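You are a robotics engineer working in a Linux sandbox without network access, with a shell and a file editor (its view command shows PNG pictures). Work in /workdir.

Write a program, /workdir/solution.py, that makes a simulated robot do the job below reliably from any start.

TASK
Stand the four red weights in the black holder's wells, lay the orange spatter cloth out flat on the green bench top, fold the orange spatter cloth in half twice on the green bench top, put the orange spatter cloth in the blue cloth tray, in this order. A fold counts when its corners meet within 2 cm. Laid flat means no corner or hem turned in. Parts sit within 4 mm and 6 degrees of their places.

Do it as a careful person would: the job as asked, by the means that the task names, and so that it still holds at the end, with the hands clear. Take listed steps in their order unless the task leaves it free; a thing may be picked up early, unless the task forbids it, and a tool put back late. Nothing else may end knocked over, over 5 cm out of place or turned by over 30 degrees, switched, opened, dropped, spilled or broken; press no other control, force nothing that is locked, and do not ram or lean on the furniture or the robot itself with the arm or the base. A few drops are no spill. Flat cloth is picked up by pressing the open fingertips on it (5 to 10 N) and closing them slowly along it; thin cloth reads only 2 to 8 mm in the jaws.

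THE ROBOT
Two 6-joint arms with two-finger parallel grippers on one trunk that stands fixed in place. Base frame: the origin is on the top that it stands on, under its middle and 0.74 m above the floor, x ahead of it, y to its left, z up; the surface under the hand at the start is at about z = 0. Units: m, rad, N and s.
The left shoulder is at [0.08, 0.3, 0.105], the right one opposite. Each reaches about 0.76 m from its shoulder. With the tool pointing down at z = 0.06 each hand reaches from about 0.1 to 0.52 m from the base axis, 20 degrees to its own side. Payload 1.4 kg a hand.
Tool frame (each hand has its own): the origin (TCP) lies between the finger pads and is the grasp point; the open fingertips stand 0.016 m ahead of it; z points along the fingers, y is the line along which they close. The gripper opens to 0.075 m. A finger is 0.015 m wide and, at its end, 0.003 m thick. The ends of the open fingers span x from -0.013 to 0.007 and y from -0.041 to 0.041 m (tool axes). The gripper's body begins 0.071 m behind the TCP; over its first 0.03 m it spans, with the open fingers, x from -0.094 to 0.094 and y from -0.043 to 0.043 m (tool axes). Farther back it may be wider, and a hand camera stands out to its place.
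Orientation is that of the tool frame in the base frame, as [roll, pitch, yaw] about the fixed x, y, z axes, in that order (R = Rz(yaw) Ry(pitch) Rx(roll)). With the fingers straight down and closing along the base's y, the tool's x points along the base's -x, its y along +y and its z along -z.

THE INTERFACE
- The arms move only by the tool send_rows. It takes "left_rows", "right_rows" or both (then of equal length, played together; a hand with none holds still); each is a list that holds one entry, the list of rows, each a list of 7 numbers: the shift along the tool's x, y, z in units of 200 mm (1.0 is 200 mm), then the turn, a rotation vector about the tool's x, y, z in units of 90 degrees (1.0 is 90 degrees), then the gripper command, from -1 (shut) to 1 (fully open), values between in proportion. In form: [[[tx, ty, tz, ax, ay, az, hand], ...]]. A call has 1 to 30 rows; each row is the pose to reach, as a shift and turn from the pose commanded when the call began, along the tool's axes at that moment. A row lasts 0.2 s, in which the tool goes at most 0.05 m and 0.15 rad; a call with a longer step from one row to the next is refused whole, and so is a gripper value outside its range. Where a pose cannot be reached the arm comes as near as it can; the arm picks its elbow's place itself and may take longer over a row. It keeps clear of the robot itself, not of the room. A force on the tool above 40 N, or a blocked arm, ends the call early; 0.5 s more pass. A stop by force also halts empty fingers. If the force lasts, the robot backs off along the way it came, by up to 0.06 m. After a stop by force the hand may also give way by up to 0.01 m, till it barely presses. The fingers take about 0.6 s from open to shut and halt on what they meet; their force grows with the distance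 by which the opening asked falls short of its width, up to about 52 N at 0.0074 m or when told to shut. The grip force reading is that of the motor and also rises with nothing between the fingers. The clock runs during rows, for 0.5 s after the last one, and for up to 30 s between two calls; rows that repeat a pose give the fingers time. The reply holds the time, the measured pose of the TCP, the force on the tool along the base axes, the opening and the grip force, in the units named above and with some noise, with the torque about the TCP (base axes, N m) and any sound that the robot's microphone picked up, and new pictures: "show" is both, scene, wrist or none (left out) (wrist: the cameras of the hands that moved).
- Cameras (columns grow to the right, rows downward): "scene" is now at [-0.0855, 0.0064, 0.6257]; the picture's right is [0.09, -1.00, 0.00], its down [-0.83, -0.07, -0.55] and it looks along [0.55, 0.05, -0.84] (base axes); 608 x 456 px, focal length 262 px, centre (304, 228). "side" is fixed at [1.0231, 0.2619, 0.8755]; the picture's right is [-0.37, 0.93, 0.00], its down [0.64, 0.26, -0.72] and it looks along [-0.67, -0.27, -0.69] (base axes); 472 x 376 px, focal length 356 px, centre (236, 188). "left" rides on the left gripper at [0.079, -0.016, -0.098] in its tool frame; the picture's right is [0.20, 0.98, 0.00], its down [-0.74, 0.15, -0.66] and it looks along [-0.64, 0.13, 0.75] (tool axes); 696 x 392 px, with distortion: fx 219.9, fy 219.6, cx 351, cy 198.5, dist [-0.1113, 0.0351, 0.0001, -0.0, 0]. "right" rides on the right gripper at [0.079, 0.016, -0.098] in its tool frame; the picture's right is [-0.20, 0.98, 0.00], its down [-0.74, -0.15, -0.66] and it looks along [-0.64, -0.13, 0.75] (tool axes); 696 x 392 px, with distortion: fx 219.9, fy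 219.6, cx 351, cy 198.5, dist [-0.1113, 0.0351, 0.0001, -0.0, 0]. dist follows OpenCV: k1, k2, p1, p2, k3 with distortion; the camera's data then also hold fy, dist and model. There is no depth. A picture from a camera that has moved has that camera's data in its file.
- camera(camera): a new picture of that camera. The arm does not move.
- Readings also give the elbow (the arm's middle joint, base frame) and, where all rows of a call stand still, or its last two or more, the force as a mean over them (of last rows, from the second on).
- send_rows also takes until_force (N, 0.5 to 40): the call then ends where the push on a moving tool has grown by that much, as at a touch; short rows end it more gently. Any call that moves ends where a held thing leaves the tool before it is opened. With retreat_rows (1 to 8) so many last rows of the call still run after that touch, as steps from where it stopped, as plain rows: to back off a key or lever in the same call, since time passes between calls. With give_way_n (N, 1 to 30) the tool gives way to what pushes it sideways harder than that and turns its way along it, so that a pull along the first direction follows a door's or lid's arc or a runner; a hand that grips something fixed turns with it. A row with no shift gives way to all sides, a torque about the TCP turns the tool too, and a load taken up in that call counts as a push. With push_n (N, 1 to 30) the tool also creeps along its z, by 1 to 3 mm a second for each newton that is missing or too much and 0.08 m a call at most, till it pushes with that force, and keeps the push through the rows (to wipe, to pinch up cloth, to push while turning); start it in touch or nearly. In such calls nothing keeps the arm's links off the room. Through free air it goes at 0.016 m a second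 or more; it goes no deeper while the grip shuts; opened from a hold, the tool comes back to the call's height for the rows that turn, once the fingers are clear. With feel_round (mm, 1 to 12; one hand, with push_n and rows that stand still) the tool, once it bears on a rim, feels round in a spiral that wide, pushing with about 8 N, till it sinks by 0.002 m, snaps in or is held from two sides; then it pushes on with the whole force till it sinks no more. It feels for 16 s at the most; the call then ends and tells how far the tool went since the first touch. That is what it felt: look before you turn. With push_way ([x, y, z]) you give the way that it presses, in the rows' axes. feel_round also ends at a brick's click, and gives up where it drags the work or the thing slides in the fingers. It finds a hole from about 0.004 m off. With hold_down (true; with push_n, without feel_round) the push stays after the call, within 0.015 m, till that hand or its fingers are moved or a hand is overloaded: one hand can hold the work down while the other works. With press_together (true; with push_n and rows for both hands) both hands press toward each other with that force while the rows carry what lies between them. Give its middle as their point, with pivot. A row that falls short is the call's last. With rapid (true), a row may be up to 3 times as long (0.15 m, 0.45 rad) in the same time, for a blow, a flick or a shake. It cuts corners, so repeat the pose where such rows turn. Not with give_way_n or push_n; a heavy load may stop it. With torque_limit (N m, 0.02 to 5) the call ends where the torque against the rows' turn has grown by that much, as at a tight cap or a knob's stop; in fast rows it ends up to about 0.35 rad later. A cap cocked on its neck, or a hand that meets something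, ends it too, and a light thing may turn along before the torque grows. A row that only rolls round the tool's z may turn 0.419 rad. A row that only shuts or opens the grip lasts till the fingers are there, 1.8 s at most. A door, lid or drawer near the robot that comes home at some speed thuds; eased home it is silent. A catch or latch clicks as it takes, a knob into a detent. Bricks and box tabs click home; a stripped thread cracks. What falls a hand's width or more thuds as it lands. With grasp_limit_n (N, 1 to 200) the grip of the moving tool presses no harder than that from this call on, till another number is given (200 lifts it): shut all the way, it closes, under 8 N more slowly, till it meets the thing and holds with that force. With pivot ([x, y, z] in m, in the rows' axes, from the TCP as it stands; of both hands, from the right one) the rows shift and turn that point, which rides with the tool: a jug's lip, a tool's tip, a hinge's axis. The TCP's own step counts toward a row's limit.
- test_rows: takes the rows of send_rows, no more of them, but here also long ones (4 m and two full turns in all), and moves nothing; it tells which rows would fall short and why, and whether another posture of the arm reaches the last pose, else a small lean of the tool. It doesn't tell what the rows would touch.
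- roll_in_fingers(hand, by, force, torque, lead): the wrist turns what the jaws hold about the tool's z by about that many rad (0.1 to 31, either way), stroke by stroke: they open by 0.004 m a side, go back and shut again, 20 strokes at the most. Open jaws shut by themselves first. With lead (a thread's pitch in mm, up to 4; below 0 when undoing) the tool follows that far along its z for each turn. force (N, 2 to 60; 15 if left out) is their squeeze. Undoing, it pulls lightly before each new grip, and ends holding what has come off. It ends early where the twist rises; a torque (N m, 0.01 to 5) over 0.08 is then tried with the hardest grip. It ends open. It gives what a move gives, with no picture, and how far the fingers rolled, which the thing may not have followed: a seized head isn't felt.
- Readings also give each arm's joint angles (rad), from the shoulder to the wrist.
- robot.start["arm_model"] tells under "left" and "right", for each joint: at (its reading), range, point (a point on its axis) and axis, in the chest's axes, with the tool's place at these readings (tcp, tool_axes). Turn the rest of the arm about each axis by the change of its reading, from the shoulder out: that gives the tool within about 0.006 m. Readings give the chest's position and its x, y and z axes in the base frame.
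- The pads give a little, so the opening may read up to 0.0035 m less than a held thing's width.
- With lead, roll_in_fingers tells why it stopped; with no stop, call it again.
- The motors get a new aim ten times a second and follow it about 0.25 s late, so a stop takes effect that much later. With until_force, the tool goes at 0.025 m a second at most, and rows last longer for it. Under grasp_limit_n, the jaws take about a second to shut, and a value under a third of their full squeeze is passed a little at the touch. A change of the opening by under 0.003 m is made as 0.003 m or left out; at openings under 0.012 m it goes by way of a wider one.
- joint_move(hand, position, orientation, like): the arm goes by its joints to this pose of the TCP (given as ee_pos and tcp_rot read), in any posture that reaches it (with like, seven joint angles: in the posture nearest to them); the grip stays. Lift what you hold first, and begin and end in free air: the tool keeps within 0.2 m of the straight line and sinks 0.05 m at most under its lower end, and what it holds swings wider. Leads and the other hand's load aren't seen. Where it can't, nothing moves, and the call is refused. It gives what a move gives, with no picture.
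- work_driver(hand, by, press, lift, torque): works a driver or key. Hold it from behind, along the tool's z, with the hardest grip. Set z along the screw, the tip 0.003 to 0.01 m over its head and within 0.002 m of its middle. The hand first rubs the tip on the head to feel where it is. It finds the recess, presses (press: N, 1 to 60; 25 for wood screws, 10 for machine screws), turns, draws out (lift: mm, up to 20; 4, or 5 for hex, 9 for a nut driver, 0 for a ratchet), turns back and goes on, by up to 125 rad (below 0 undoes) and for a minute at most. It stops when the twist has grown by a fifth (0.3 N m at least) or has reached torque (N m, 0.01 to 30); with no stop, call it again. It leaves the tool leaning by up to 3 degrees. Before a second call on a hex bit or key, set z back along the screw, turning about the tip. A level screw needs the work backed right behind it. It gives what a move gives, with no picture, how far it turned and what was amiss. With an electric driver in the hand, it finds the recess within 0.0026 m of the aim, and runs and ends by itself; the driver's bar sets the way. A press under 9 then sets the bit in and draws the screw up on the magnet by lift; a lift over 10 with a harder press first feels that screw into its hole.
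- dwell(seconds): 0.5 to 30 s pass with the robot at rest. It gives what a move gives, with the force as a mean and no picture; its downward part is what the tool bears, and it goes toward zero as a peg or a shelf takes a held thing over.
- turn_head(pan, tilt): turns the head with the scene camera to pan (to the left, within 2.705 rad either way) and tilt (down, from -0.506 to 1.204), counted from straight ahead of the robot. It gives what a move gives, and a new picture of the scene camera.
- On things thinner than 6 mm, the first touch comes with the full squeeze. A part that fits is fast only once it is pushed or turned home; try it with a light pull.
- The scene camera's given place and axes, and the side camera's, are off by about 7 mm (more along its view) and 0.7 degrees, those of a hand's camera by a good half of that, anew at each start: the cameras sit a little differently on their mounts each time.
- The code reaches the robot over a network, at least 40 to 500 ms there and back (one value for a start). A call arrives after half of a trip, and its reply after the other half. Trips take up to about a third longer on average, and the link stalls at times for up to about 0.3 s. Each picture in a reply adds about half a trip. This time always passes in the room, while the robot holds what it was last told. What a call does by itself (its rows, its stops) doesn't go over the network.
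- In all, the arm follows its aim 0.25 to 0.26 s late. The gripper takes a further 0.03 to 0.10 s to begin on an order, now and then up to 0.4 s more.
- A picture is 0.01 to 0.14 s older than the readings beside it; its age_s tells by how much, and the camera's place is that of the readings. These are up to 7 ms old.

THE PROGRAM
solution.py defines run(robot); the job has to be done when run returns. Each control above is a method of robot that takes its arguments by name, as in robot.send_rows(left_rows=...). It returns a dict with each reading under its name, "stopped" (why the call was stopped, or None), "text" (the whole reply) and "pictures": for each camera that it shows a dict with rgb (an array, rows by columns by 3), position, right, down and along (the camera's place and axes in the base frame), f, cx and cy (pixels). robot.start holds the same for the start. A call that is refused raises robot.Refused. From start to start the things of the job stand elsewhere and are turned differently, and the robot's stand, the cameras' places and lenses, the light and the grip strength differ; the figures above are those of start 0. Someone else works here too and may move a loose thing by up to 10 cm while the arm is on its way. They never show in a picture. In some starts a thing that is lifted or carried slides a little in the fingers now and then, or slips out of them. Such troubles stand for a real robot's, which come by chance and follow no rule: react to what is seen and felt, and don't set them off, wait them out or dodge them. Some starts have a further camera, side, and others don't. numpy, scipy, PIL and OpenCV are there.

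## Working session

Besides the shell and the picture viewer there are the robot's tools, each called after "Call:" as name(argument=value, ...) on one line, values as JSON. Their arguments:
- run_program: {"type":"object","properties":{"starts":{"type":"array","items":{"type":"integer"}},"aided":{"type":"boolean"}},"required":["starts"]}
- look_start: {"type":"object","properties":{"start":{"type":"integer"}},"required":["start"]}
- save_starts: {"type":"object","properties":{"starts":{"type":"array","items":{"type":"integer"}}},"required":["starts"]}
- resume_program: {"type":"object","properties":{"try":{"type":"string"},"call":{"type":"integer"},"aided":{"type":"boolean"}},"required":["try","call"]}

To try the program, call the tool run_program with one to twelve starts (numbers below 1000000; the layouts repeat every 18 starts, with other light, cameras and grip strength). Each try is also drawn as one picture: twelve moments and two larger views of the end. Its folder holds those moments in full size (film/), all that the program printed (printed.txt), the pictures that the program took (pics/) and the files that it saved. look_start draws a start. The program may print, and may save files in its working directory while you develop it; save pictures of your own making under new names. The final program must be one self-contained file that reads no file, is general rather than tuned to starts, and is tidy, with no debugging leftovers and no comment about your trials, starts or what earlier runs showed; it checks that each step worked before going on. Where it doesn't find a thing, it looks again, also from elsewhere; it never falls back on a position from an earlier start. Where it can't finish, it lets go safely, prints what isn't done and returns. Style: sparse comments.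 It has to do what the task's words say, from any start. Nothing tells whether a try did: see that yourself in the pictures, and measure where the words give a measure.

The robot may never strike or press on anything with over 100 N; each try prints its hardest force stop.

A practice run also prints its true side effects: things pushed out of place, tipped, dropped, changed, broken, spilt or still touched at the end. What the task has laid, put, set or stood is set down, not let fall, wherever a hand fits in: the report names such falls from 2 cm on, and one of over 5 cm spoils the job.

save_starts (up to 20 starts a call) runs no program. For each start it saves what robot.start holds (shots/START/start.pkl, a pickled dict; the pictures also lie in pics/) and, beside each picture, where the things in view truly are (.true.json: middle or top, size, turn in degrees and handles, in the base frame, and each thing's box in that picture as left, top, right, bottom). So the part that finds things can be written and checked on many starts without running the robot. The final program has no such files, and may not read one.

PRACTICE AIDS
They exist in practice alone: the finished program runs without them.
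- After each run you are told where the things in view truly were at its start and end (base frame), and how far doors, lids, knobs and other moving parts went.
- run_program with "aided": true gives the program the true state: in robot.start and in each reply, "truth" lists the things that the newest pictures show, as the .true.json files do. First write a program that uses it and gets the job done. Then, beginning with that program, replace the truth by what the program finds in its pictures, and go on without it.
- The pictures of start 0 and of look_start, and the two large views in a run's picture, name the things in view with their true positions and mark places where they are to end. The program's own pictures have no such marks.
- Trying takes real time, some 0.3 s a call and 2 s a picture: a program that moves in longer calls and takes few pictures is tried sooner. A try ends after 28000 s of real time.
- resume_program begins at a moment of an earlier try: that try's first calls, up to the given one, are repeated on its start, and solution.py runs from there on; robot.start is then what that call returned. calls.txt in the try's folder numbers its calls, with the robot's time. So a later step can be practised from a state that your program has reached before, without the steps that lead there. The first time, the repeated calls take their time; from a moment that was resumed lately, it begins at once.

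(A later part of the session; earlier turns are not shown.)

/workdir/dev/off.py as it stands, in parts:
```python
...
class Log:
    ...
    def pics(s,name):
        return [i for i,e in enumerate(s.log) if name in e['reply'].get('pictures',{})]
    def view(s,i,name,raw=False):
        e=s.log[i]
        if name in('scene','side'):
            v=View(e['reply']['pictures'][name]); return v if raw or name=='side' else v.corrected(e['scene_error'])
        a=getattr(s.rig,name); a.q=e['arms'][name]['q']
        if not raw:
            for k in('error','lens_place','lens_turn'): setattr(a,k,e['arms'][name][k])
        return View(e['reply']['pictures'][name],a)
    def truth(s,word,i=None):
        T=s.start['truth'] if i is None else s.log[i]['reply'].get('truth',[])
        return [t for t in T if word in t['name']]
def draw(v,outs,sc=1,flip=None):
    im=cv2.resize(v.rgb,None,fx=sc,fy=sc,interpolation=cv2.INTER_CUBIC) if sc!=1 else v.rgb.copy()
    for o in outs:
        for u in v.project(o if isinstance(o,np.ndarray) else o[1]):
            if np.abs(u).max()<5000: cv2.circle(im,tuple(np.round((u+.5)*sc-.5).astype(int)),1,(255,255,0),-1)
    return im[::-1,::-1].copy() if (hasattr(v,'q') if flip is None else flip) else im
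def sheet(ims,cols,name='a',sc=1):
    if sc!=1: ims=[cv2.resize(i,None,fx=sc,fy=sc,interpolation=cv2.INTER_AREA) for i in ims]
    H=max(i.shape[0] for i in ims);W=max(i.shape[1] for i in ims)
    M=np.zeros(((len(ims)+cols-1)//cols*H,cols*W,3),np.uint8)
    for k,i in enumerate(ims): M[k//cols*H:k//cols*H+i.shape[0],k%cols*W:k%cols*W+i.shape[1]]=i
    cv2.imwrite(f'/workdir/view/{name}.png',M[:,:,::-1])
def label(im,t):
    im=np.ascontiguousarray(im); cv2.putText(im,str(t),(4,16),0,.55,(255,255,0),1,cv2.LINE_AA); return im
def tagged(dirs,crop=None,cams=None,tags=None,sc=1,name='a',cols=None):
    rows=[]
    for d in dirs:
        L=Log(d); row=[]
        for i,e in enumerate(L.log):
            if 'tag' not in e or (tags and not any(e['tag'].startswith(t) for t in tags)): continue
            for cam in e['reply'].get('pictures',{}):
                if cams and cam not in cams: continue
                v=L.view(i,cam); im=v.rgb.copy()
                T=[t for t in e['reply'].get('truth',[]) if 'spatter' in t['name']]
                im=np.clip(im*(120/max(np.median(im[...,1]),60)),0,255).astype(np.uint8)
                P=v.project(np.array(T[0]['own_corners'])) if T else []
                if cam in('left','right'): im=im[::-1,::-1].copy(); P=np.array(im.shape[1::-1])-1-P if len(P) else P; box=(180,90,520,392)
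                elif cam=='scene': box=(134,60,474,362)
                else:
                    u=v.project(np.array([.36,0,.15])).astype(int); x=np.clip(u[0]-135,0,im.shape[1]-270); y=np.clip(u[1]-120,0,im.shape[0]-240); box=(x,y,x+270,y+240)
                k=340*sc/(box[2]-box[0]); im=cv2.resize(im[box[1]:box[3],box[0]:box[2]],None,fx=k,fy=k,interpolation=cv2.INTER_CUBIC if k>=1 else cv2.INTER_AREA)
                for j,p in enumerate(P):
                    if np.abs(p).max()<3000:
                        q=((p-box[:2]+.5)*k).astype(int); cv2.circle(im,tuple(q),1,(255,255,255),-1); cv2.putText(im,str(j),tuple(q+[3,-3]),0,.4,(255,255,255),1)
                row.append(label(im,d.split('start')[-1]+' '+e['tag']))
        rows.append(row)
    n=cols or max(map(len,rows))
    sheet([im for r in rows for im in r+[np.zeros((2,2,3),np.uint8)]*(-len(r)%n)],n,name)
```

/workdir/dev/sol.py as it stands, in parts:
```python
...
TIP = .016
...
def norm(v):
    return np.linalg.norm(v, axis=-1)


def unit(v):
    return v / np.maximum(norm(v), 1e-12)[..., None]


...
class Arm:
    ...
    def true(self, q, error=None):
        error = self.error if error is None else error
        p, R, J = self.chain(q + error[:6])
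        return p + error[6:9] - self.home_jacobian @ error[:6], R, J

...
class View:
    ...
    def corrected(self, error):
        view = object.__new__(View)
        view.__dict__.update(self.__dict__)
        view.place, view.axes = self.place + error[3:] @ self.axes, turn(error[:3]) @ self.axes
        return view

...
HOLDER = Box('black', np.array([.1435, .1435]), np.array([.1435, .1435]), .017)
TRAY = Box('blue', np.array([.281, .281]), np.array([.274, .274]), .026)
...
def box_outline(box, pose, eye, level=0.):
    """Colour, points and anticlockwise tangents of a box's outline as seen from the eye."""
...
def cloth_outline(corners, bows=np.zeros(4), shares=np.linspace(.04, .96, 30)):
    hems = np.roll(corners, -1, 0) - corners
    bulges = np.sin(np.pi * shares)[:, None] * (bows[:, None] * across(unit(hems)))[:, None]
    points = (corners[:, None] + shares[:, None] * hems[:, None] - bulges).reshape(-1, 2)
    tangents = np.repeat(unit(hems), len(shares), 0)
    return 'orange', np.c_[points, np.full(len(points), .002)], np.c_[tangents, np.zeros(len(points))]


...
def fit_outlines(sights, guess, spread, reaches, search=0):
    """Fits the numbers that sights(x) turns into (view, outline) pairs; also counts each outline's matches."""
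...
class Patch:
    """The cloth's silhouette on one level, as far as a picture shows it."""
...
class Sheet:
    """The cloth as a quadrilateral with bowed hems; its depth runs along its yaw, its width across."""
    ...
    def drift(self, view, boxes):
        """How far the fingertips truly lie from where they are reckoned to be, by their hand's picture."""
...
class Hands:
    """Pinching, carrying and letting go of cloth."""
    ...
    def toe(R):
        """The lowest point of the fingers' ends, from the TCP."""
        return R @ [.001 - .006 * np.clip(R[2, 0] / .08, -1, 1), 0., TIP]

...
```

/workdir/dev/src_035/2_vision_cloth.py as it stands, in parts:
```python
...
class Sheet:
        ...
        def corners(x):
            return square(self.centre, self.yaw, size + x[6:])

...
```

Call:
resume_program(try="040_start140", call=108, aided=true)

```text
start 140: the program ran to its end; ended at 419 s after 91 calls; force stops 0; side effects: none; picture: runs/041_start140/film.png
truly, at the start (base frame, m): red cloth weight middle [0.466, -0.497, 0.023], turned 104.0 degrees; red cloth weight middle [0.528, -0.299, 0.023], turned -54.0 degrees; red cloth weight middle [0.432, -0.321, 0.023], turned -13.0 degrees; red cloth weight middle [0.485, -0.419, 0.023], turned -151.0 degrees; orange spatter cloth middle [0.367, -0.03, 0.025], its own corners [[0.417, -0.158, 0.001], [0.452, -0.02, 0.001], [0.21, 0.03, 0.003], [0.397, -0.139, 0.027]], 17% lying open; green bench top top [0.235, -0.05, 0.0], turned 90.0 degrees; cloth tray top [0.33, 0.337, 0.004], turned 67.0 degrees; blue cloth tray middle [0.33, 0.337, 0.015], turned 67.0 degrees
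truly, at the end (base frame, m): red cloth weight middle [0.346, -0.447, 0.028], turned 103.0 degrees; red cloth weight middle [0.346, -0.374, 0.028], turned -68.0 degrees; red cloth weight middle [0.272, -0.446, 0.028], turned -44.0 degrees; red cloth weight middle [0.272, -0.373, 0.028], turned -155.0 degrees; orange spatter cloth middle [0.436, 0.034, 0.005], its own corners [[0.544, 0.132, 0.001], [0.525, 0.138, 0.002], [0.513, 0.147, 0.001], [0.511, 0.142, 0.003]], 26% lying open; green bench top top [0.235, -0.05, 0.0], turned 90.0 degrees; cloth tray top [0.33, 0.337, 0.004], turned 67.0 degrees; blue cloth tray middle [0.33, 0.337, 0.015], turned 67.0 degrees
^^^
  File "solution.py", line 1826, in h
    f(self, *a, **k); return g(self, *a, **k)
                             ~^^^^^^^^^^^^^^^
  File "solution.py", line 1371, in advance
    self.spread(patch)
    ~~~~~~~~~~~^^^^^^^
  File "solution.py", line 1958, in _stop
    def _stop(self, *a): raise Unfinished('enough')
                         ^^^^^^^^^^^^^^^^^^^^^^^^^^
<run_path>.Unfinished: enough
```

```bash
cd /workdir/runs; grep -E 'true (pressed |pinched|hanging|step|shut)|TRUE|STEP|DRIFT|PINCH|PRESSED' 041_start140/dbg.txt | sed 's/[][,]//g; s/0\././g' | cut -c1-150
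```

```text
110 0    TRUE .153 -.295 .001 .566 -.291 .001 .574 .116 .006 .164 .115 .001 .98 gaps 407 410 410 413 571 588
112 285    DRIFT -.0126 -.0073 cloth only -.017  -.0077 hand .3613 .0935 .0666
112 285    DRIFT -.0069  .0066 cloth only -.0135  .0068 hand  .3542 -.2736  .0642
112 285    PINCH left .3786 .1019 facing 1 head -1.58 z  .  . -1. .457 .435 .196 .215
112 285    PINCH right  .3638 -.2814 facing 1 head 1.56 z  .  . -1. .211 .202 .45  .444
116 293    PRESSED left miss .5 .3 aim shift .7 .3
116 293    PRESSED right miss  1.5 -.1 aim shift  .7 -.6
117 293    true pressed .153 -.295 .002 .565 -.292 .001 .574 .116 .006 .164 .115 .001 .98
121 294    true step .153 -.295 .001 .563 -.293 .001 .573 .118 .006 .164 .115 .001 .98
121 294    STEP ('left' .0706 .3768 .1007 .0196) ('right' .0706 .3612 -.2801 .0187)
123 296    true step .154 -.295 .001 .56 -.294 .001 .571 .119 .006 .165 .115 .001 .97
123 296    STEP ('left' .0672 .3757 .1016 .0195) ('right' .0646 .3596 -.2803 .0184)
125 298    true step .155 -.296 .001 .559 -.295 .001 .569 .119 .006 .166 .116 .001 .97
125 298    STEP ('left' .0633 .3753 .1019 .0193) ('right' .0621 .3591 -.2806 .0184)
127 300    true step .156 -.297 .001 .556 -.295 .001 .567 .12 .005 .168 .116 .001 .96
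127 300    STEP ('left' .0593 .3751 .1026 .0193) ('right' .0575 .3591 -.2807 .0185)
129 302    true step .158 -.297 .001 .554 -.296 .001 .565 .12 .005 .17 .117 .001 .95
129 302    STEP ('left' .0527 .3745 .1033 .0191) ('right' .0536 .3588 -.2805 .0183)
131 304    true step .16 -.297 .001 .552 -.295 .001 .562 .121 .005 .172 .117 .001 .94
131 304    STEP ('left' .0478 .3743 .1038 .0193) ('right' .0483 .3589 -.2815 .0183)
133 306    true step .163 -.297 .001 .549 -.295 .001 .56 .12 .005 .174 .117 .001 .93
133 306    STEP ('left' .0439 .3742 .1042 .0192) ('right' .0453 .3594 -.2817 .0183)
135 308    true step .168 -.296 .001 .543 -.296 .001 .554 .119 .005 .179 .118 .001 .91
135 308    STEP ('left' .0329 .3743 .1044 .019) ('right' .035 .3594 -.282 .0183)
137 310    true step .173 -.295 .001 .539 -.296 .001 .55 .12 .005 .184 .119 .001 .89
137 310    STEP ('left' .023 .3745 .1052 .0189) ('right' .0253 .3596 -.2821 .0181)
139 311    true step .179 -.295 .001 .534 -.296 .001 .545 .12 .005 .189 .119 .001 .87
139 311    STEP ('left' .0136 .3745 .1053 .0189) ('right' .0154 .3599 -.2822 .0182)
141 314    true shut .183 -.296 .001 .532 -.295 .001 .54 .121 .005 .193 .118 .001 .85
143 315    true shut .183 -.296 .001 .532 -.295 .001 .54 .121 .005 .193 .118 .001 .85
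145 316    true pinched .184 -.297 .001 .532 -.295 .001 .54 .12 .005 .194 .117 .001 .84
147 320    true hanging .411 -.294 .071 .421 -.289 .076 .426 .117 .081 .424 .107 .077 .12
153 340    TRUE .426 -.29 .001 .424 -.284 .003 .415 .13 .006 .415 .122 .001 .51 gaps   7   9 406 412 414 420
154 346    DRIFT -.0076  .0093 cloth only -.0074  .0076 hand  .2322 -.086   .0855
156 355    DRIFT -.0113 -.0129 cloth only -.0104 -.0171 hand  .314  -.0829  .0831
158 359    PINCH right  .2394 -.0951 facing 1 head .03 z  .5644  .0159 -.8253 .27  .264 .286 .279
158 359    PINCH left  .4151 -.0681 facing -1 head .03 z  .2954  .0083 -.9553 .222 .216 .198 .19 
162 367    PRESSED right miss -.2 -.7 aim shift . .
162 367    PRESSED left miss  .9 -.1 aim shift -2.2  .6
163 367    true pressed .426 -.291 .001 .423 -.285 .003 .418 .128 .005 .417 .121 .001 .5
167 369    true step .425 -.29 .001 .423 -.284 .003 .421 .125 .006 .419 .118 .001 .49
167 369    STEP ('right' .0713 .2374 -.0936 .019) ('left' .0711 .4163 -.0678 .0281)
169 371    true step .426 -.288 .001 .424 -.282 .003 .423 .123 .006 .421 .116 .001 .49
169 371    STEP ('right' .0674 .2383 -.0935 .0191) ('left' .0672 .4165 -.0677 .0279)
171 372    true step .427 -.286 .001 .425 -.28 .003 .424 .121 .006 .422 .114 .001 .49
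171 372    STEP ('right' .0635 .2387 -.0932 .019) ('left' .0633 .4175 -.0672 .0279)
173 378    true step .425 -.284 .001 .423 -.278 .003 .424 .119 .006 .422 .113 .001 .48
173 378    STEP ('right' .0591 .2399 -.0924 .0191) ('left' .0593 .4172 -.0677 .0278)
175 380    true step .426 -.283 .001 .424 -.277 .003 .426 .117 .006 .424 .11 .001 .47
175 380    STEP ('right' .0552 .2397 -.0925 .0191) ('left' .0552 .4177 -.0675 .028)
177 382    true step .426 -.281 .001 .424 -.275 .003 .427 .114 .005 .425 .108 .001 .47
177 382    STEP ('right' .0485 .2402 -.0933 .0188) ('left' .0485 .4174 -.0677 .0278)
179 384    true step .427 -.277 .001 .425 -.272 .003 .427 .112 .005 .425 .105 .001 .47
179 384    STEP ('right' .043 .2408 -.0933 .019) ('left' .0428 .4172 -.0681 .028)
181 386    true step .427 -.272 .001 .425 -.266 .003 .428 .106 .005 .426 .1 .001 .45
181 386    STEP ('right' .0338 .241 -.0931 .019) ('left' .0334 .4173 -.0682 .028)
183 387    true step .426 -.268 .001 .424 -.262 .003 .428 .102 .005 .426 .095 .001 .44
183 387    STEP ('right' .0235 .2412 -.0928 .0189) ('left' .0239 .4173 -.0682 .028)
185 389    true step .425 -.264 .001 .424 -.258 .003 .429 .096 .005 .427 .089 .001 .43
185 389    STEP ('right' .0143 .2415 -.0922 .019) ('left' .0138 .4177 -.0678 .0281)
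187 391    true shut .432 -.255 .001 .43 -.247 .003 .432 .091 .006 .429 .085 .001 .42
189 392    true shut .432 -.255 .001 .43 -.247 .003 .432 .091 .005 .429 .085 .001 .42
191 394    true pinched .435 -.251 .001 .433 -.243 .003 .419 .09 .006 .417 .084 .001 .42
193 399    true hanging .474 .122 .055 .483 .12 .078 .47 .137 .08 .48 .119 .082 .07
199 418    TRUE .544 .132 .001 .525 .138 .002 .513 .147 .001 .511 .142 .003 .26 gaps  6 15 15 20 34 35
```

```bash
cd /workdir/dev; cat > t_dr4.py <<'E'
from off import *
ims=[]
L=Log('/workdir/runs/041_start140'); ix={e['n']:i for i,e in enumerate(L.log)}
for n0,ns in ((110,(112,118,119)),(153,(154,156,158,164,165))):
    v=L.view(ix[n0],'scene'); sh=Sheet(v,Patch(v)); ex=L.log[ix[n0]]['extra']; boxes=(HOLDER,ex['holder']),(TRAY,ex['tray'])
    print(sh.corners.round(3).tolist())
    for n in ns:
      for cam in L.log[ix[n]]['reply']['pictures']:
        h=L.view(ix[n],cam)
        outs=[cloth_outline(sh.corners,sh.bows)]+[box_outline(b,p,h.place) for b,p in boxes]
        x,c=fit_outlines(lambda x:[(h.corrected(x),o) for o in outs],np.zeros(6),np.repeat([.015,.012],3),(20,10,6))
        seen=h.corrected(x); tip=h.hand[0]+TIP*h.hand[1][:,2]; tt=seen.place+h.axes@(tip-h.place)@seen.axes
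        print(n,cam,np.degrees(x[:3]).round(1),c,'tip',tip.round(4),'true',tt.round(4),'drift',(1000*(tt-tip)).round(1))
        edge=np.c_[np.full(30,ex['edge']),np.linspace(-.6,.6,30),np.zeros(30)]
        if n in(118,119,164,165): ims.append(label(draw(h.corrected(x),outs+[edge],1.3),'%d %s'%(n,cam)))
sheet(ims,2)
E
python3 t_dr4.py
```

```text
[[0.15, -0.294], [0.565, -0.295], [0.574, 0.114], [0.159, 0.115]]
112 right [-0.4  1.   0.2] [53, 2, 0] tip [ 0.3541 -0.2735  0.0482] true [ 0.3472 -0.2669  0.0463] drift [-6.9  6.6 -1.9]
112 left [-1.7 -0.5 -0.8] [59, 0, 5] tip [0.3612 0.0934 0.0506] true [0.3487 0.0861 0.0467] drift [-12.6  -7.3  -3.9]
118 left [-0.7 -0.7 -1.2] [61, 0, 4] tip [0.378  0.1003 0.0038] true [0.3654 0.0936 0.0011] drift [-12.6  -6.8  -2.7]
119 right [-0.3  1.1  1. ] [55, 8, 5] tip [ 0.3623 -0.2794  0.003 ] true [ 0.3572 -0.273   0.0022] drift [-5.2  6.4 -0.7]
[[0.219, -0.295], [0.428, -0.289], [0.416, 0.128], [0.207, 0.123]]
154 right [ 1.1 -0.3  0. ] [107, 53, 29] tip [ 0.2368 -0.0858  0.0701] true [ 0.2292 -0.0765  0.065 ] drift [-7.6  9.3 -5.1]
156 left [ 1.8  0.1 -0.7] [76, 9, 37] tip [ 0.3186 -0.0829  0.0678] true [ 0.3073 -0.0958  0.0554] drift [-11.3 -12.9 -12.4]
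158 right [ 1.  -0.6 -0.2] [101, 34, 8] tip [ 0.2434 -0.0946  0.0351] true [ 0.2362 -0.0884  0.0311] drift [-7.2  6.2 -4. ]
164 left [ 0.  -0.1 -0.8] [29, 0, 13] tip [ 0.4209 -0.0678  0.0126] true [ 0.4188 -0.053  -0.0048] drift [ -2.1  14.7 -17.4]
165 right [ 1.5 -0.9 -0.3] [95, 20, 7] tip [ 0.2454 -0.0943  0.0059] true [ 0.2403 -0.0931  0.0043] drift [-5.1  1.2 -1.6]
```

View /workdir/view/a.png

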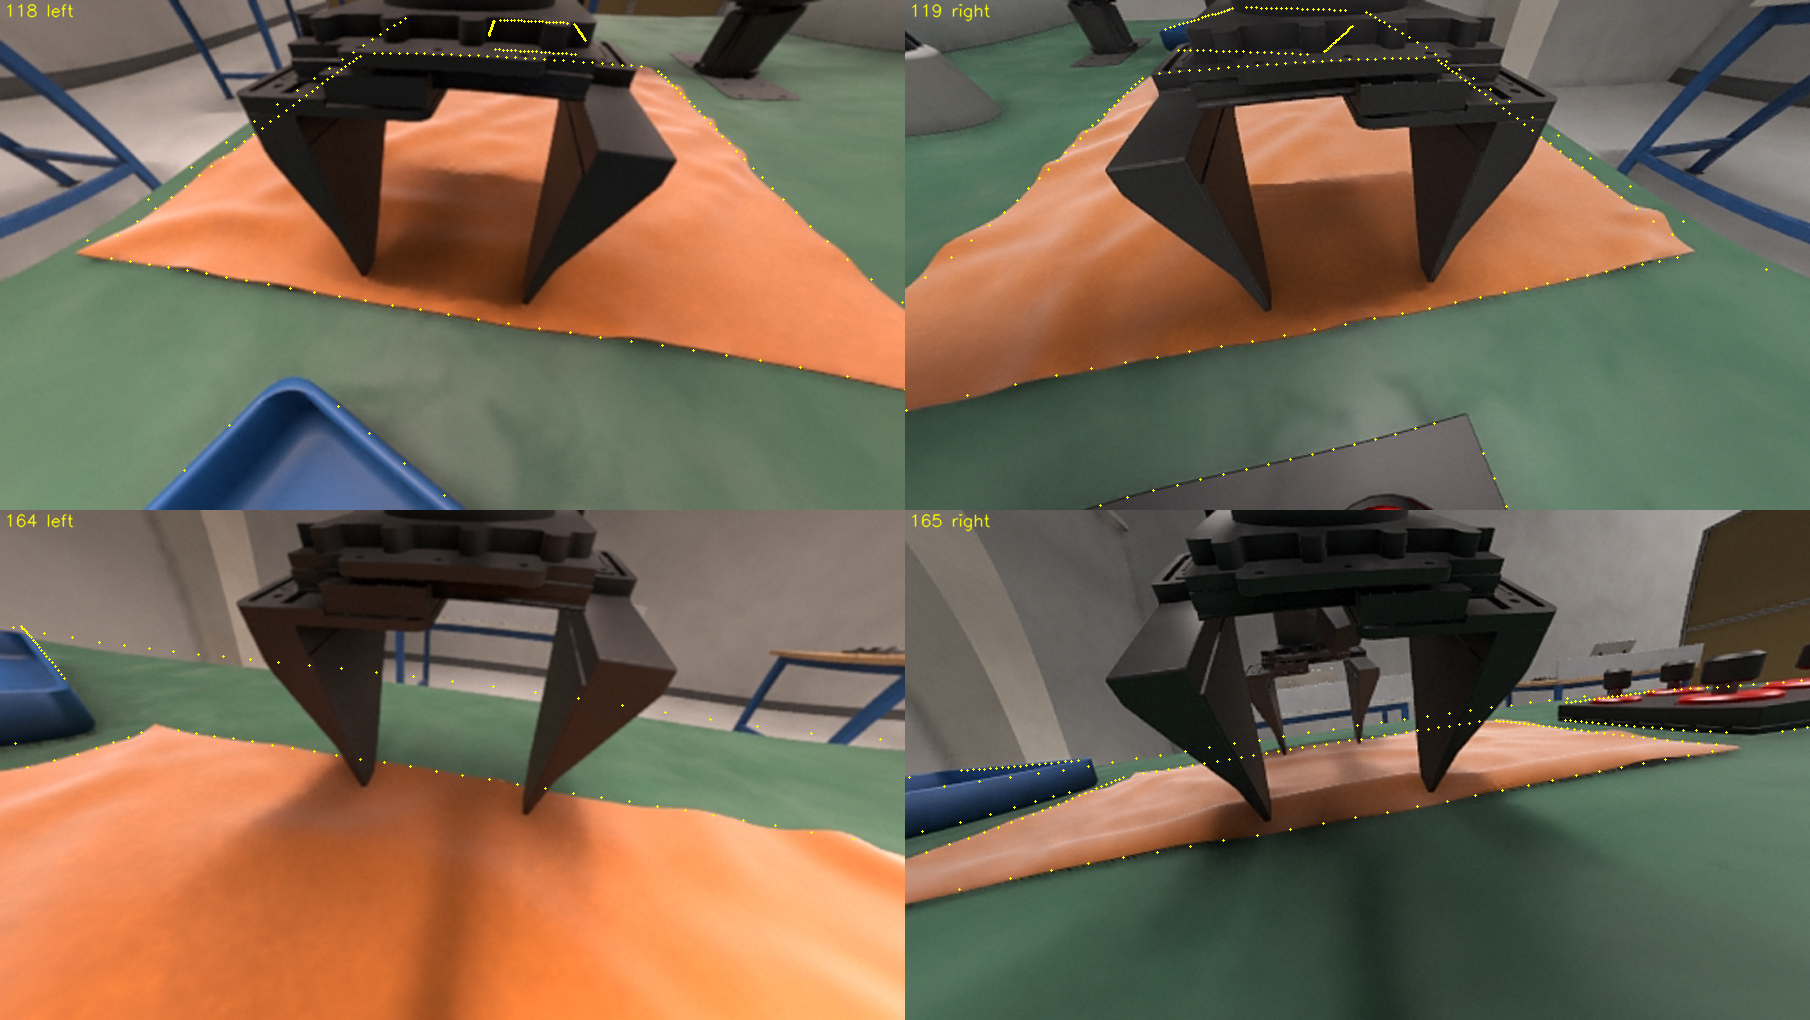

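```bash
cd /workdir/runs; for s in 128 129 137 140; do echo == $s; grep -n -m2 -B7 'Stopped.*meet' 040_start$s/dbg.txt | grep -vE 'fit|held|TEXT|REACH' | cut -c1-230 | head -12; done; echo; grep -E 'POSTURE|released|TOPPLED|> (fetch|stand_up|pull_out|set_aside|seat|search)|Stopped' 040_start136/dbg.txt | cut -c1-130 | head -60
```

```text
== 128
== 129
== 137
== 140

[17 47] TOPPLED ([0.332, -0.401, 0.024], 79)
[22 66] TOPPLED ([0.29, -0.272, 0.028], 81)
[24 69] > fetch [[ 0.2783 -0.2769] [[ 0.569  -0.2731] [ 0.5018 -0.2985] [ 0.3299 -0.4212] [ 0.2783 -0.2769]]] 
[25 75]    POSTURE [ 0.2767 -0.2756  0.0258] tilt 86 head -177 true 81 err [-30.  -5.  -1.]
[25 75] > pull_out [[ 0.2813 -0.2754] [ 0.2767 -0.2756  0.0258] [-0.9958 -0.0582  0.0707] 0] 
[28 79] > set_aside [] 
[31 87]    released ([0.286, -0.169, 0.017], 108)
[33 92] > fetch [[ 0.3299 -0.4223] [[ 0.574  -0.2737] [ 0.5018 -0.2993] [ 0.3299 -0.4223] [ 0.2808 -0.1792]]] 
[34 97]    POSTURE [ 0.3211 -0.4118  0.0209] tilt 86 head 37 true 79 err [ 3. -1. -2.]
[34 97] > stand_up [[ 0.3211 -0.4118  0.0209] [0.8001 0.5957 0.0707]] 
[39 108] !! Stopped stopped in row 5 (right hand): the held thing left the tool; the commanded pose is now the measured one
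[44 118] > fetch [[ 0.2808 -0.1794] [[ 0.574  -0.2737] [ 0.5018 -0.299 ] [ 0.3155 -0.4279] [ 0.2808 -0.1794]]] 
[48 130]    released ([0.286, -0.169, 0.017], 108)
[50 136] > fetch [[ 0.5018 -0.2993] [[ 0.574  -0.2741] [ 0.5018 -0.2993] [ 0.3155 -0.4279] [ 0.2808 -0.1792]]] 
[54 148] > seat [0] 
[58 157]    released ([0.272, -0.346, 0.028], 0)
[60 161] > fetch [[ 0.3155 -0.4279] [[ 0.574  -0.2737] [ 0.3155 -0.4279] [ 0.2808 -0.1794] [ 0.2683 -0.3443]]] 
[61 165]    POSTURE [ 0.3202 -0.4175  0.0208] tilt 86 head 92 true 108 err [-2.  6.  5.]
[61 165] > stand_up [[ 0.3202 -0.4175  0.0208] [-0.0291  0.9971  0.0707]] 
[68 185]    released ([0.316, -0.406, 0.017], 108)
[70 188] > fetch [[ 0.2808 -0.1793] [[ 0.574 -0.274] [ 0.3102 -0.4255] [ 0.2808 -0.1793] [ 0.2683 -0.3444]]] 
[74 201]    released ([0.286, -0.169, 0.017], 108)
[76 206] > fetch [[ 0.574  -0.2745] [[ 0.574  -0.2745] [ 0.3084 -0.4253] [ 0.2808 -0.179 ] [ 0.2683 -0.3446]]] 
[80 220] > seat [3] 
[84 229]    released ([0.272, -0.274, 0.028], 0)
[86 234] > fetch [[ 0.3084 -0.4255] [[ 0.3084 -0.4255] [ 0.2808 -0.1789] [ 0.2683 -0.2717] [ 0.2683 -0.3446]]] 
[87 238]    POSTURE [ 0.3128 -0.4168  0.0208] tilt 86 head 83 true 108 err [-1.  6.  5.]
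[87 238] > stand_up [[ 0.3128 -0.4168  0.0208] [0.1301 0.989  0.0707]] 
[94 259]    released ([0.316, -0.408, 0.017], 108)
[96 262] > fetch [[ 0.2808 -0.1794] [[ 0.3084 -0.4259] [ 0.2808 -0.1794] [ 0.2683 -0.2719] [ 0.2683 -0.3445]]] 
[100 275]    released ([0.286, -0.169, 0.017], 108)
[102 280] > fetch [[ 0.3084 -0.426 ] [[ 0.3084 -0.426 ] [ 0.2808 -0.1785] [ 0.2683 -0.2717] [ 0.2683 -0.3445]]] 
[103 284]    POSTURE [ 0.3125 -0.4181  0.0208] tilt 86 head 83 true 108 err [-1.  7.  5.]
[103 284] > stand_up [[ 0.3125 -0.4181  0.0208] [0.1301 0.989  0.0707]] 
[110 305]    released ([0.31, -0.407, 0.017], 108)
[112 308] > fetch [[ 0.3049 -0.4264] [[ 0.3049 -0.4264] [ 0.2808 -0.1784] [ 0.2683 -0.2719] [ 0.2683 -0.3444]]] 
[113 312]    POSTURE [ 0.3074 -0.4172  0.0208] tilt 86 head 92 true 108 err [-3.  7.  5.]
[113 312] > stand_up [[ 0.3074 -0.4172  0.0208] [-0.0291  0.9971  0.0707]] 
[120 332]    released ([0.311, -0.408, 0.017], 108)
[122 335] > fetch [[ 0.3335 -0.4348] [[ 0.3335 -0.4348] [ 0.3049 -0.4287] [ 0.2842 -0.1788] [ 0.2683 -0.2712] [ 0.2683 -0.3445]]] 
[124 341]    POSTURE [ 0.3096 -0.4204  0.0222] tilt 108 head 83 true 108 err [ 1.  4. -0.]
[124 341] > stand_up [[ 0.3096 -0.4204  0.0222] [ 0.1242  0.9444 -0.3043]] 
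[131 362]    released ([0.357, -0.405, 0.017], 108)
[133 365] > fetch [[ 0.3789 -0.4215] [[ 0.3789 -0.4215] [ 0.2808 -0.1784] [ 0.2683 -0.2712] [ 0.2683 -0.3444]]] 
[134 370]    POSTURE [ 0.3705 -0.4135  0.0221] tilt 108 head 147 true 108 err [-0.  0. -0.]
[134 370] > stand_up [[ 0.3705 -0.4135  0.0221] [-0.796   0.5233 -0.3043]] 
[141 389]    released ([0.36, -0.419, 0.02], 90)
[143 392] > fetch [[ 0.3789 -0.4455] [[ 0.3789 -0.4455] [ 0.2808 -0.1783] [ 0.2683 -0.2712] [ 0.2683 -0.3447]]] 
[144 397]    POSTURE [ 0.3668 -0.4332  0.0207] tilt 86 head 110 true 90 err [1. 2. 2.]
[144 397] > stand_up [[ 0.3668 -0.4332  0.0207] [-0.3413  0.9373  0.0707]] 
[149 407] !! Stopped stopped in row 4 (right hand): the held thing left the tool; the commanded pose is now the measured one
[154 415] > fetch [[ 0.3789 -0.4401] [[ 0.3789 -0.4401] [ 0.2808 -0.1785] [ 0.2683 -0.2713] [ 0.2683 -0.3448]]] 
[155 419]    POSTURE [ 0.366  -0.4294  0.0221] tilt 108 head 110 true 108 err [-1. -0. -0.]
[155 419] > stand_up [[ 0.366  -0.4294  0.0221] [-0.3259  0.8951 -0.3043]] 
[160 430] !! Stopped stopped in row 5 (right hand): the held thing left the tool; the commanded pose is now the measured one
[165 438] > fetch [[ 0.3847 -0.4494] [[ 0.3847 -0.4494] [ 0.2808 -0.1785] [ 0.2683 -0.2717] [ 0.2683 -0.3444]]] 
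[166 442]    POSTURE [ 0.3743 -0.4386  0.0222] tilt 108 head 101 true 108 err [ 0.  0. -0.]
[166 442] > stand_up [[ 0.3743 -0.4386  0.0222] [-0.1792  0.9356 -0.3043]] 
[172 457]    released ([0.375, -0.444, 0.017], 108)
[174 460] > fetch [[ 0.3867 -0.4714] [[ 0.3867 -0.4714] [ 0.2808 -0.1784] [ 0.2683 -0.2712] [ 0.2683 -0.3445]]] 
```

```bash
cd /workdir/dev; python3 - <<'E'
import pickle,numpy as np
np.set_printoptions(precision=3,suppress=True)
for s,rng in ((136,[(61,68),(124,131),(155,160)]),):
    L=pickle.load(open('/workdir/runs/040_start%d/log.pkl'%s,'rb'))
    for lo,hi in rng:
        for e in L['log']:
            if lo<=e['n']<=hi:
                r=e['reply']; print(e['n'],e['kw'],r.get('right_width'),r.get('right_grip_force'),np.array(r.get('right_ee_pos')),r.get('stopped'))
E
cd ../runs; for s in 128 129 137 140; do echo == $s; grep -m1 -B9 'REACH.*meet' 040_start$s/dbg.txt | grep -vE 'fit|held|TEXT' | cut -c1-230 | head -12; done
```

```text
61 {'show': 'wrist'} 0.0517 0.1 [ 0.311 -0.426  0.091] None
62 {'show': 'none'} 0.0576 0.1 [ 0.316 -0.388  0.076] None
63 {'show': 'none'} 0.0576 0.3 [ 0.315 -0.386  0.032] None
64 {'show': 'none'} 0.0576 0.3 [ 0.318 -0.388  0.032] None
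65 {'show': 'none', 'grasp_limit_n': 4.5} 0.049 4.2 [ 0.315 -0.387  0.032] None
66 {'show': 'none'} 0.0155 3.4 [ 0.315 -0.409  0.052] None
67 {'show': 'none', 'grasp_limit_n': 200.0} 0.0456 0.0 [ 0.315 -0.408  0.04 ] None
68 {'show': 'wrist'} 0.0695 0.0 [ 0.319 -0.411  0.086] None
124 {'show': 'wrist'} 0.0517 0.0 [ 0.308 -0.422  0.094] None
125 {'show': 'none'} 0.0576 0.1 [ 0.311 -0.392  0.066] None
126 {'show': 'none'} 0.0578 0.6 [ 0.306 -0.389  0.031] None
127 {'show': 'none'} 0.058 0.5 [ 0.306 -0.389  0.029] None
128 {'show': 'none', 'grasp_limit_n': 4.5} 0.0372 5.9 [ 0.297 -0.387  0.029] None
129 {'show': 'none'} 0.0005 0.1 [ 0.307 -0.417  0.041] None
130 {'show': 'none', 'grasp_limit_n': 200.0} 0.0449 0.1 [ 0.311 -0.42   0.039] None
131 {'show': 'wrist'} 0.0689 0.0 [ 0.311 -0.419  0.086] None
155 {'show': 'wrist'} 0.0515 0.0 [ 0.376 -0.439  0.096] None
156 {'show': 'none'} 0.0575 0.1 [ 0.352 -0.401  0.064] None
157 {'show': 'none'} 0.0571 0.0 [ 0.348 -0.398  0.03 ] None
158 {'show': 'none'} 0.057 0.1 [ 0.348 -0.398  0.029] None
159 {'show': 'none', 'grasp_limit_n': 4.5} 0.0185 3.1 [ 0.364 -0.392  0.028] None
160 {'show': 'none'} 0.0 11.5 [ 0.362 -0.41   0.05 ] stopped in row 5 (right hand): the held thing left the tool; the commanded pose is now the measured one
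== 128
[231 663]    true take_far_end [[0.471, 0.405, 0.001], [0.481, 0.426, 0.001], [0.398, 0.387, 0.031], [0.408, 0.366, 0.034]]
[231 663] > take [.] 
[231 663] !! Stopped out of reach
[232 670] SHORT left goal [ 0.384 -0.099  0.52 ] is [ 0.3863 -0.1054  0.5063]
[234 675]    true take_far_end [[0.503, 0.133, 0.001], [0.505, 0.138, 0.001], [0.456, 0.171, 0.001], [0.43, 0.139, 0.001]]
[234 675] > take [.] 
[235 683] REACH right row 26 (row 26: the arm would meet the other arm; short by 0.014 m and 0.017 rad)
== 129
[200 601] < stretch 0.4823
[201 601]    true stretch 0.482 [[0.327, -0.276, 0.326], [0.324, -0.125, 0.174], [0.328, 0.122, 0.204], [0.315, 0.083, 0.155]] 0.15
[201 601] > take_apex [0.4723] 
[204 613] > let_go [right] 
[208 624]    true take_apex [[0.258, -0.128, 0.004], [0.347, -0.05, 0.015], [0.353, 0.168, 0.003], [0.394, 0.133, 0.001]]
[208 624] > take [.] 
[209 632] REACH right row 28 (row 28: the arm would meet the other arm; short by 0.015 m and 0.035 rad)
== 137
[92 273] < stretch 0.5477
[93 273]    true stretch 0.548 [[0.322, -0.385, 0.33], [0.361, -0.184, 0.288], [0.326, 0.221, 0.345], [0.336, -0.131, 0.329]] 0.18
[93 273] > take_apex [0.5377] 
[96 285] > let_go [right] 
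[100 301]    true take_apex [[0.221, -0.238, 0.001], [0.293, -0.127, 0.001], [0.262, 0.236, 0.1], [0.248, -0.07, 0.021]]
[100 301] > take [.] 
[102 311] REACH right row 7 (row 7: the arm would meet the other arm; short by 0.038 m and 0.122 rad)
== 140
[160 417]    true take_far_end [[0.465, 0.308, 0.03], [0.451, 0.354, 0.008], [0.46, 0.296, 0.023], [0.457, 0.318, 0.005]]
[160 417] > take [.] 
[160 417] !! Stopped out of reach
[163 429]    true take_far_end [[0.459, 0.065, 0.001], [0.427, 0.075, 0.001], [0.432, 0.043, 0.001], [0.432, 0.048, 0.001]]
[163 429] > take [.] 
[164 435] REACH right row 25 (row 25: the arm would meet the other arm; short by 0.021 m and 0.035 rad)
```

```bash
cd /workdir/dev; cat > t_dr5.py <<'E'
from off import *
import copy,re
ims=[]
for s,n0 in ((126,262),(127,137),(128,140),(129,134),(131,140),(135,297),(140,108),(143,289)):
    L=Log('/workdir/runs/040_start%d'%s); ix={e['n']:i for i,e in enumerate(L.log)}
    v=L.view(ix[n0],'scene'); sh=Sheet(v,Patch(v)); ex=L.log[ix[n0]]['extra']; boxes=(HOLDER,ex['holder']),(TRAY,ex['tray'])
    T=np.array(L.truth('spatter',ix[n0])[0]['own_corners']); T=T[[norm(T[:,:2]-c).argmin() for c in sh.corners]]
    i=next(i for i in range(ix[n0],len(L.log)) if L.log[i].get('tag','').endswith('hover'))
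    j=next(j for j in range(i,len(L.log)) if L.log[j].get('tag','').endswith('pressed'))
    k=next(j for j in range(i,len(L.log)) if L.log[j].get('tag','').endswith('pinched'))
    for cam,idx in(('right',[0,1]),('left',[2,3])):
        h=L.view(i,cam); d=sh.drift(h,boxes); a=getattr(L.rig,cam)
        out=unit(T[1,:2]-T[0,:2]); mid=T[idx,:2].mean(0)
        tips=[]
        for m in (j,k):
            p,R=a.true(L.log[m]['arms'][cam]['q'])[:2]; tips.append((p+Hands.toe(R))[:2]+d)
        # direct: true corners' pixels against the picture
        print(s,cam,'scene mid err %.1f'%(1000*(sh.corners[idx].mean(0)-mid)@out),'drift',(1000*d).round(1),'pressed e %.1f pinched %.1f'%tuple(1000*(t-mid)@out for t in tips),'z',T[idx,2],'bows',(1000*sh.bows).round())
        if (s,cam) in((128,'right'),(129,'left'),(135,'right'),(126,'left')):
            outs=[cloth_outline(sh.corners,sh.bows)]+[box_outline(b,p,h.place) for b,p in boxes]
            x,c=fit_outlines(lambda x:[(h.corrected(x),o) for o in outs],np.zeros(6),np.repeat([.015,.012],3),(20,10,6))
            ims.append(label(draw(h.corrected(x),outs,1.3),'%d %s'%(s,cam)))
sheet(ims,2)
E
python3 t_dr5.py
```

```text
126 right scene mid err -2.2 drift [4.3 5.2] pressed e -7.6 pinched -6.8 z [0.003 0.001] bows [-0. -3.  1.  2.]
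126 left scene mid err -2.4 drift [-4.8 -5.5] pressed e -4.1 pinched -3.3 z [0.001 0.003] bows [-0. -3.  1.  2.]
127 right scene mid err -0.3 drift [-3.1  3.8] pressed e -2.6 pinched -0.6 z [0.005 0.002] bows [-1. -5. -0.  4.]
127 left scene mid err -2.4 drift [-6.1 -2.6] pressed e -3.9 pinched -4.2 z [0.001 0.001] bows [-1. -5. -0.  4.]
128 right scene mid err -0.7 drift [2.8 5.2] pressed e -4.2 pinched -1.9 z [0.003 0.001] bows [ 0. -6. -2.  4.]
128 left scene mid err -1.2 drift [ -8.5 -14. ] pressed e -5.3 pinched -5.8 z [0.001 0.003] bows [ 0. -6. -2.  4.]
129 right scene mid err -0.5 drift [-5.9  3.4] pressed e -2.3 pinched -0.5 z [0.001 0.001] bows [ 0. -4. -1.  5.]
129 left scene mid err -0.3 drift [-0.6 -3.8] pressed e -4.6 pinched -2.6 z [0.001 0.001] bows [ 0. -4. -1.  5.]
131 right scene mid err -0.5 drift [-7.8  4.9] pressed e -2.2 pinched -3.1 z [0.003 0.001] bows [ 1. -3.  1. -2.]
131 left scene mid err -5.1 drift [-5.  -7.6] pressed e -7.0 pinched -7.3 z [0.001 0.001] bows [ 1. -3.  1. -2.]
135 right scene mid err 0.0 drift [-7.8  3. ] pressed e -2.1 pinched 0.5 z [0.006 0.001] bows [ 0. -6. -0.  2.]
135 left scene mid err 0.7 drift [-4.3 -9. ] pressed e -1.3 pinched 1.7 z [0.001 0.001] bows [ 0. -6. -0.  2.]
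140 right scene mid err -1.8 drift [-6.8  6.9] pressed e -3.9 pinched -3.2 z [0.001 0.001] bows [-2. -4. -2.  3.]
140 left scene mid err -2.5 drift [-13.3  -7.8] pressed e -3.3 pinched -3.9 z [0.006 0.001] bows [-2. -4. -2.  3.]
143 right scene mid err 2.8 drift [-5.6  2.8] pressed e -0.4 pinched 0.4 z [0.001 0.005] bows [ 0. -6. -6.  8.]
143 left scene mid err -3.7 drift [-10.7  -8.4] pressed e -5.6 pinched -3.5 z [0.012 0.005] bows [ 0. -6. -6.  8.]
```

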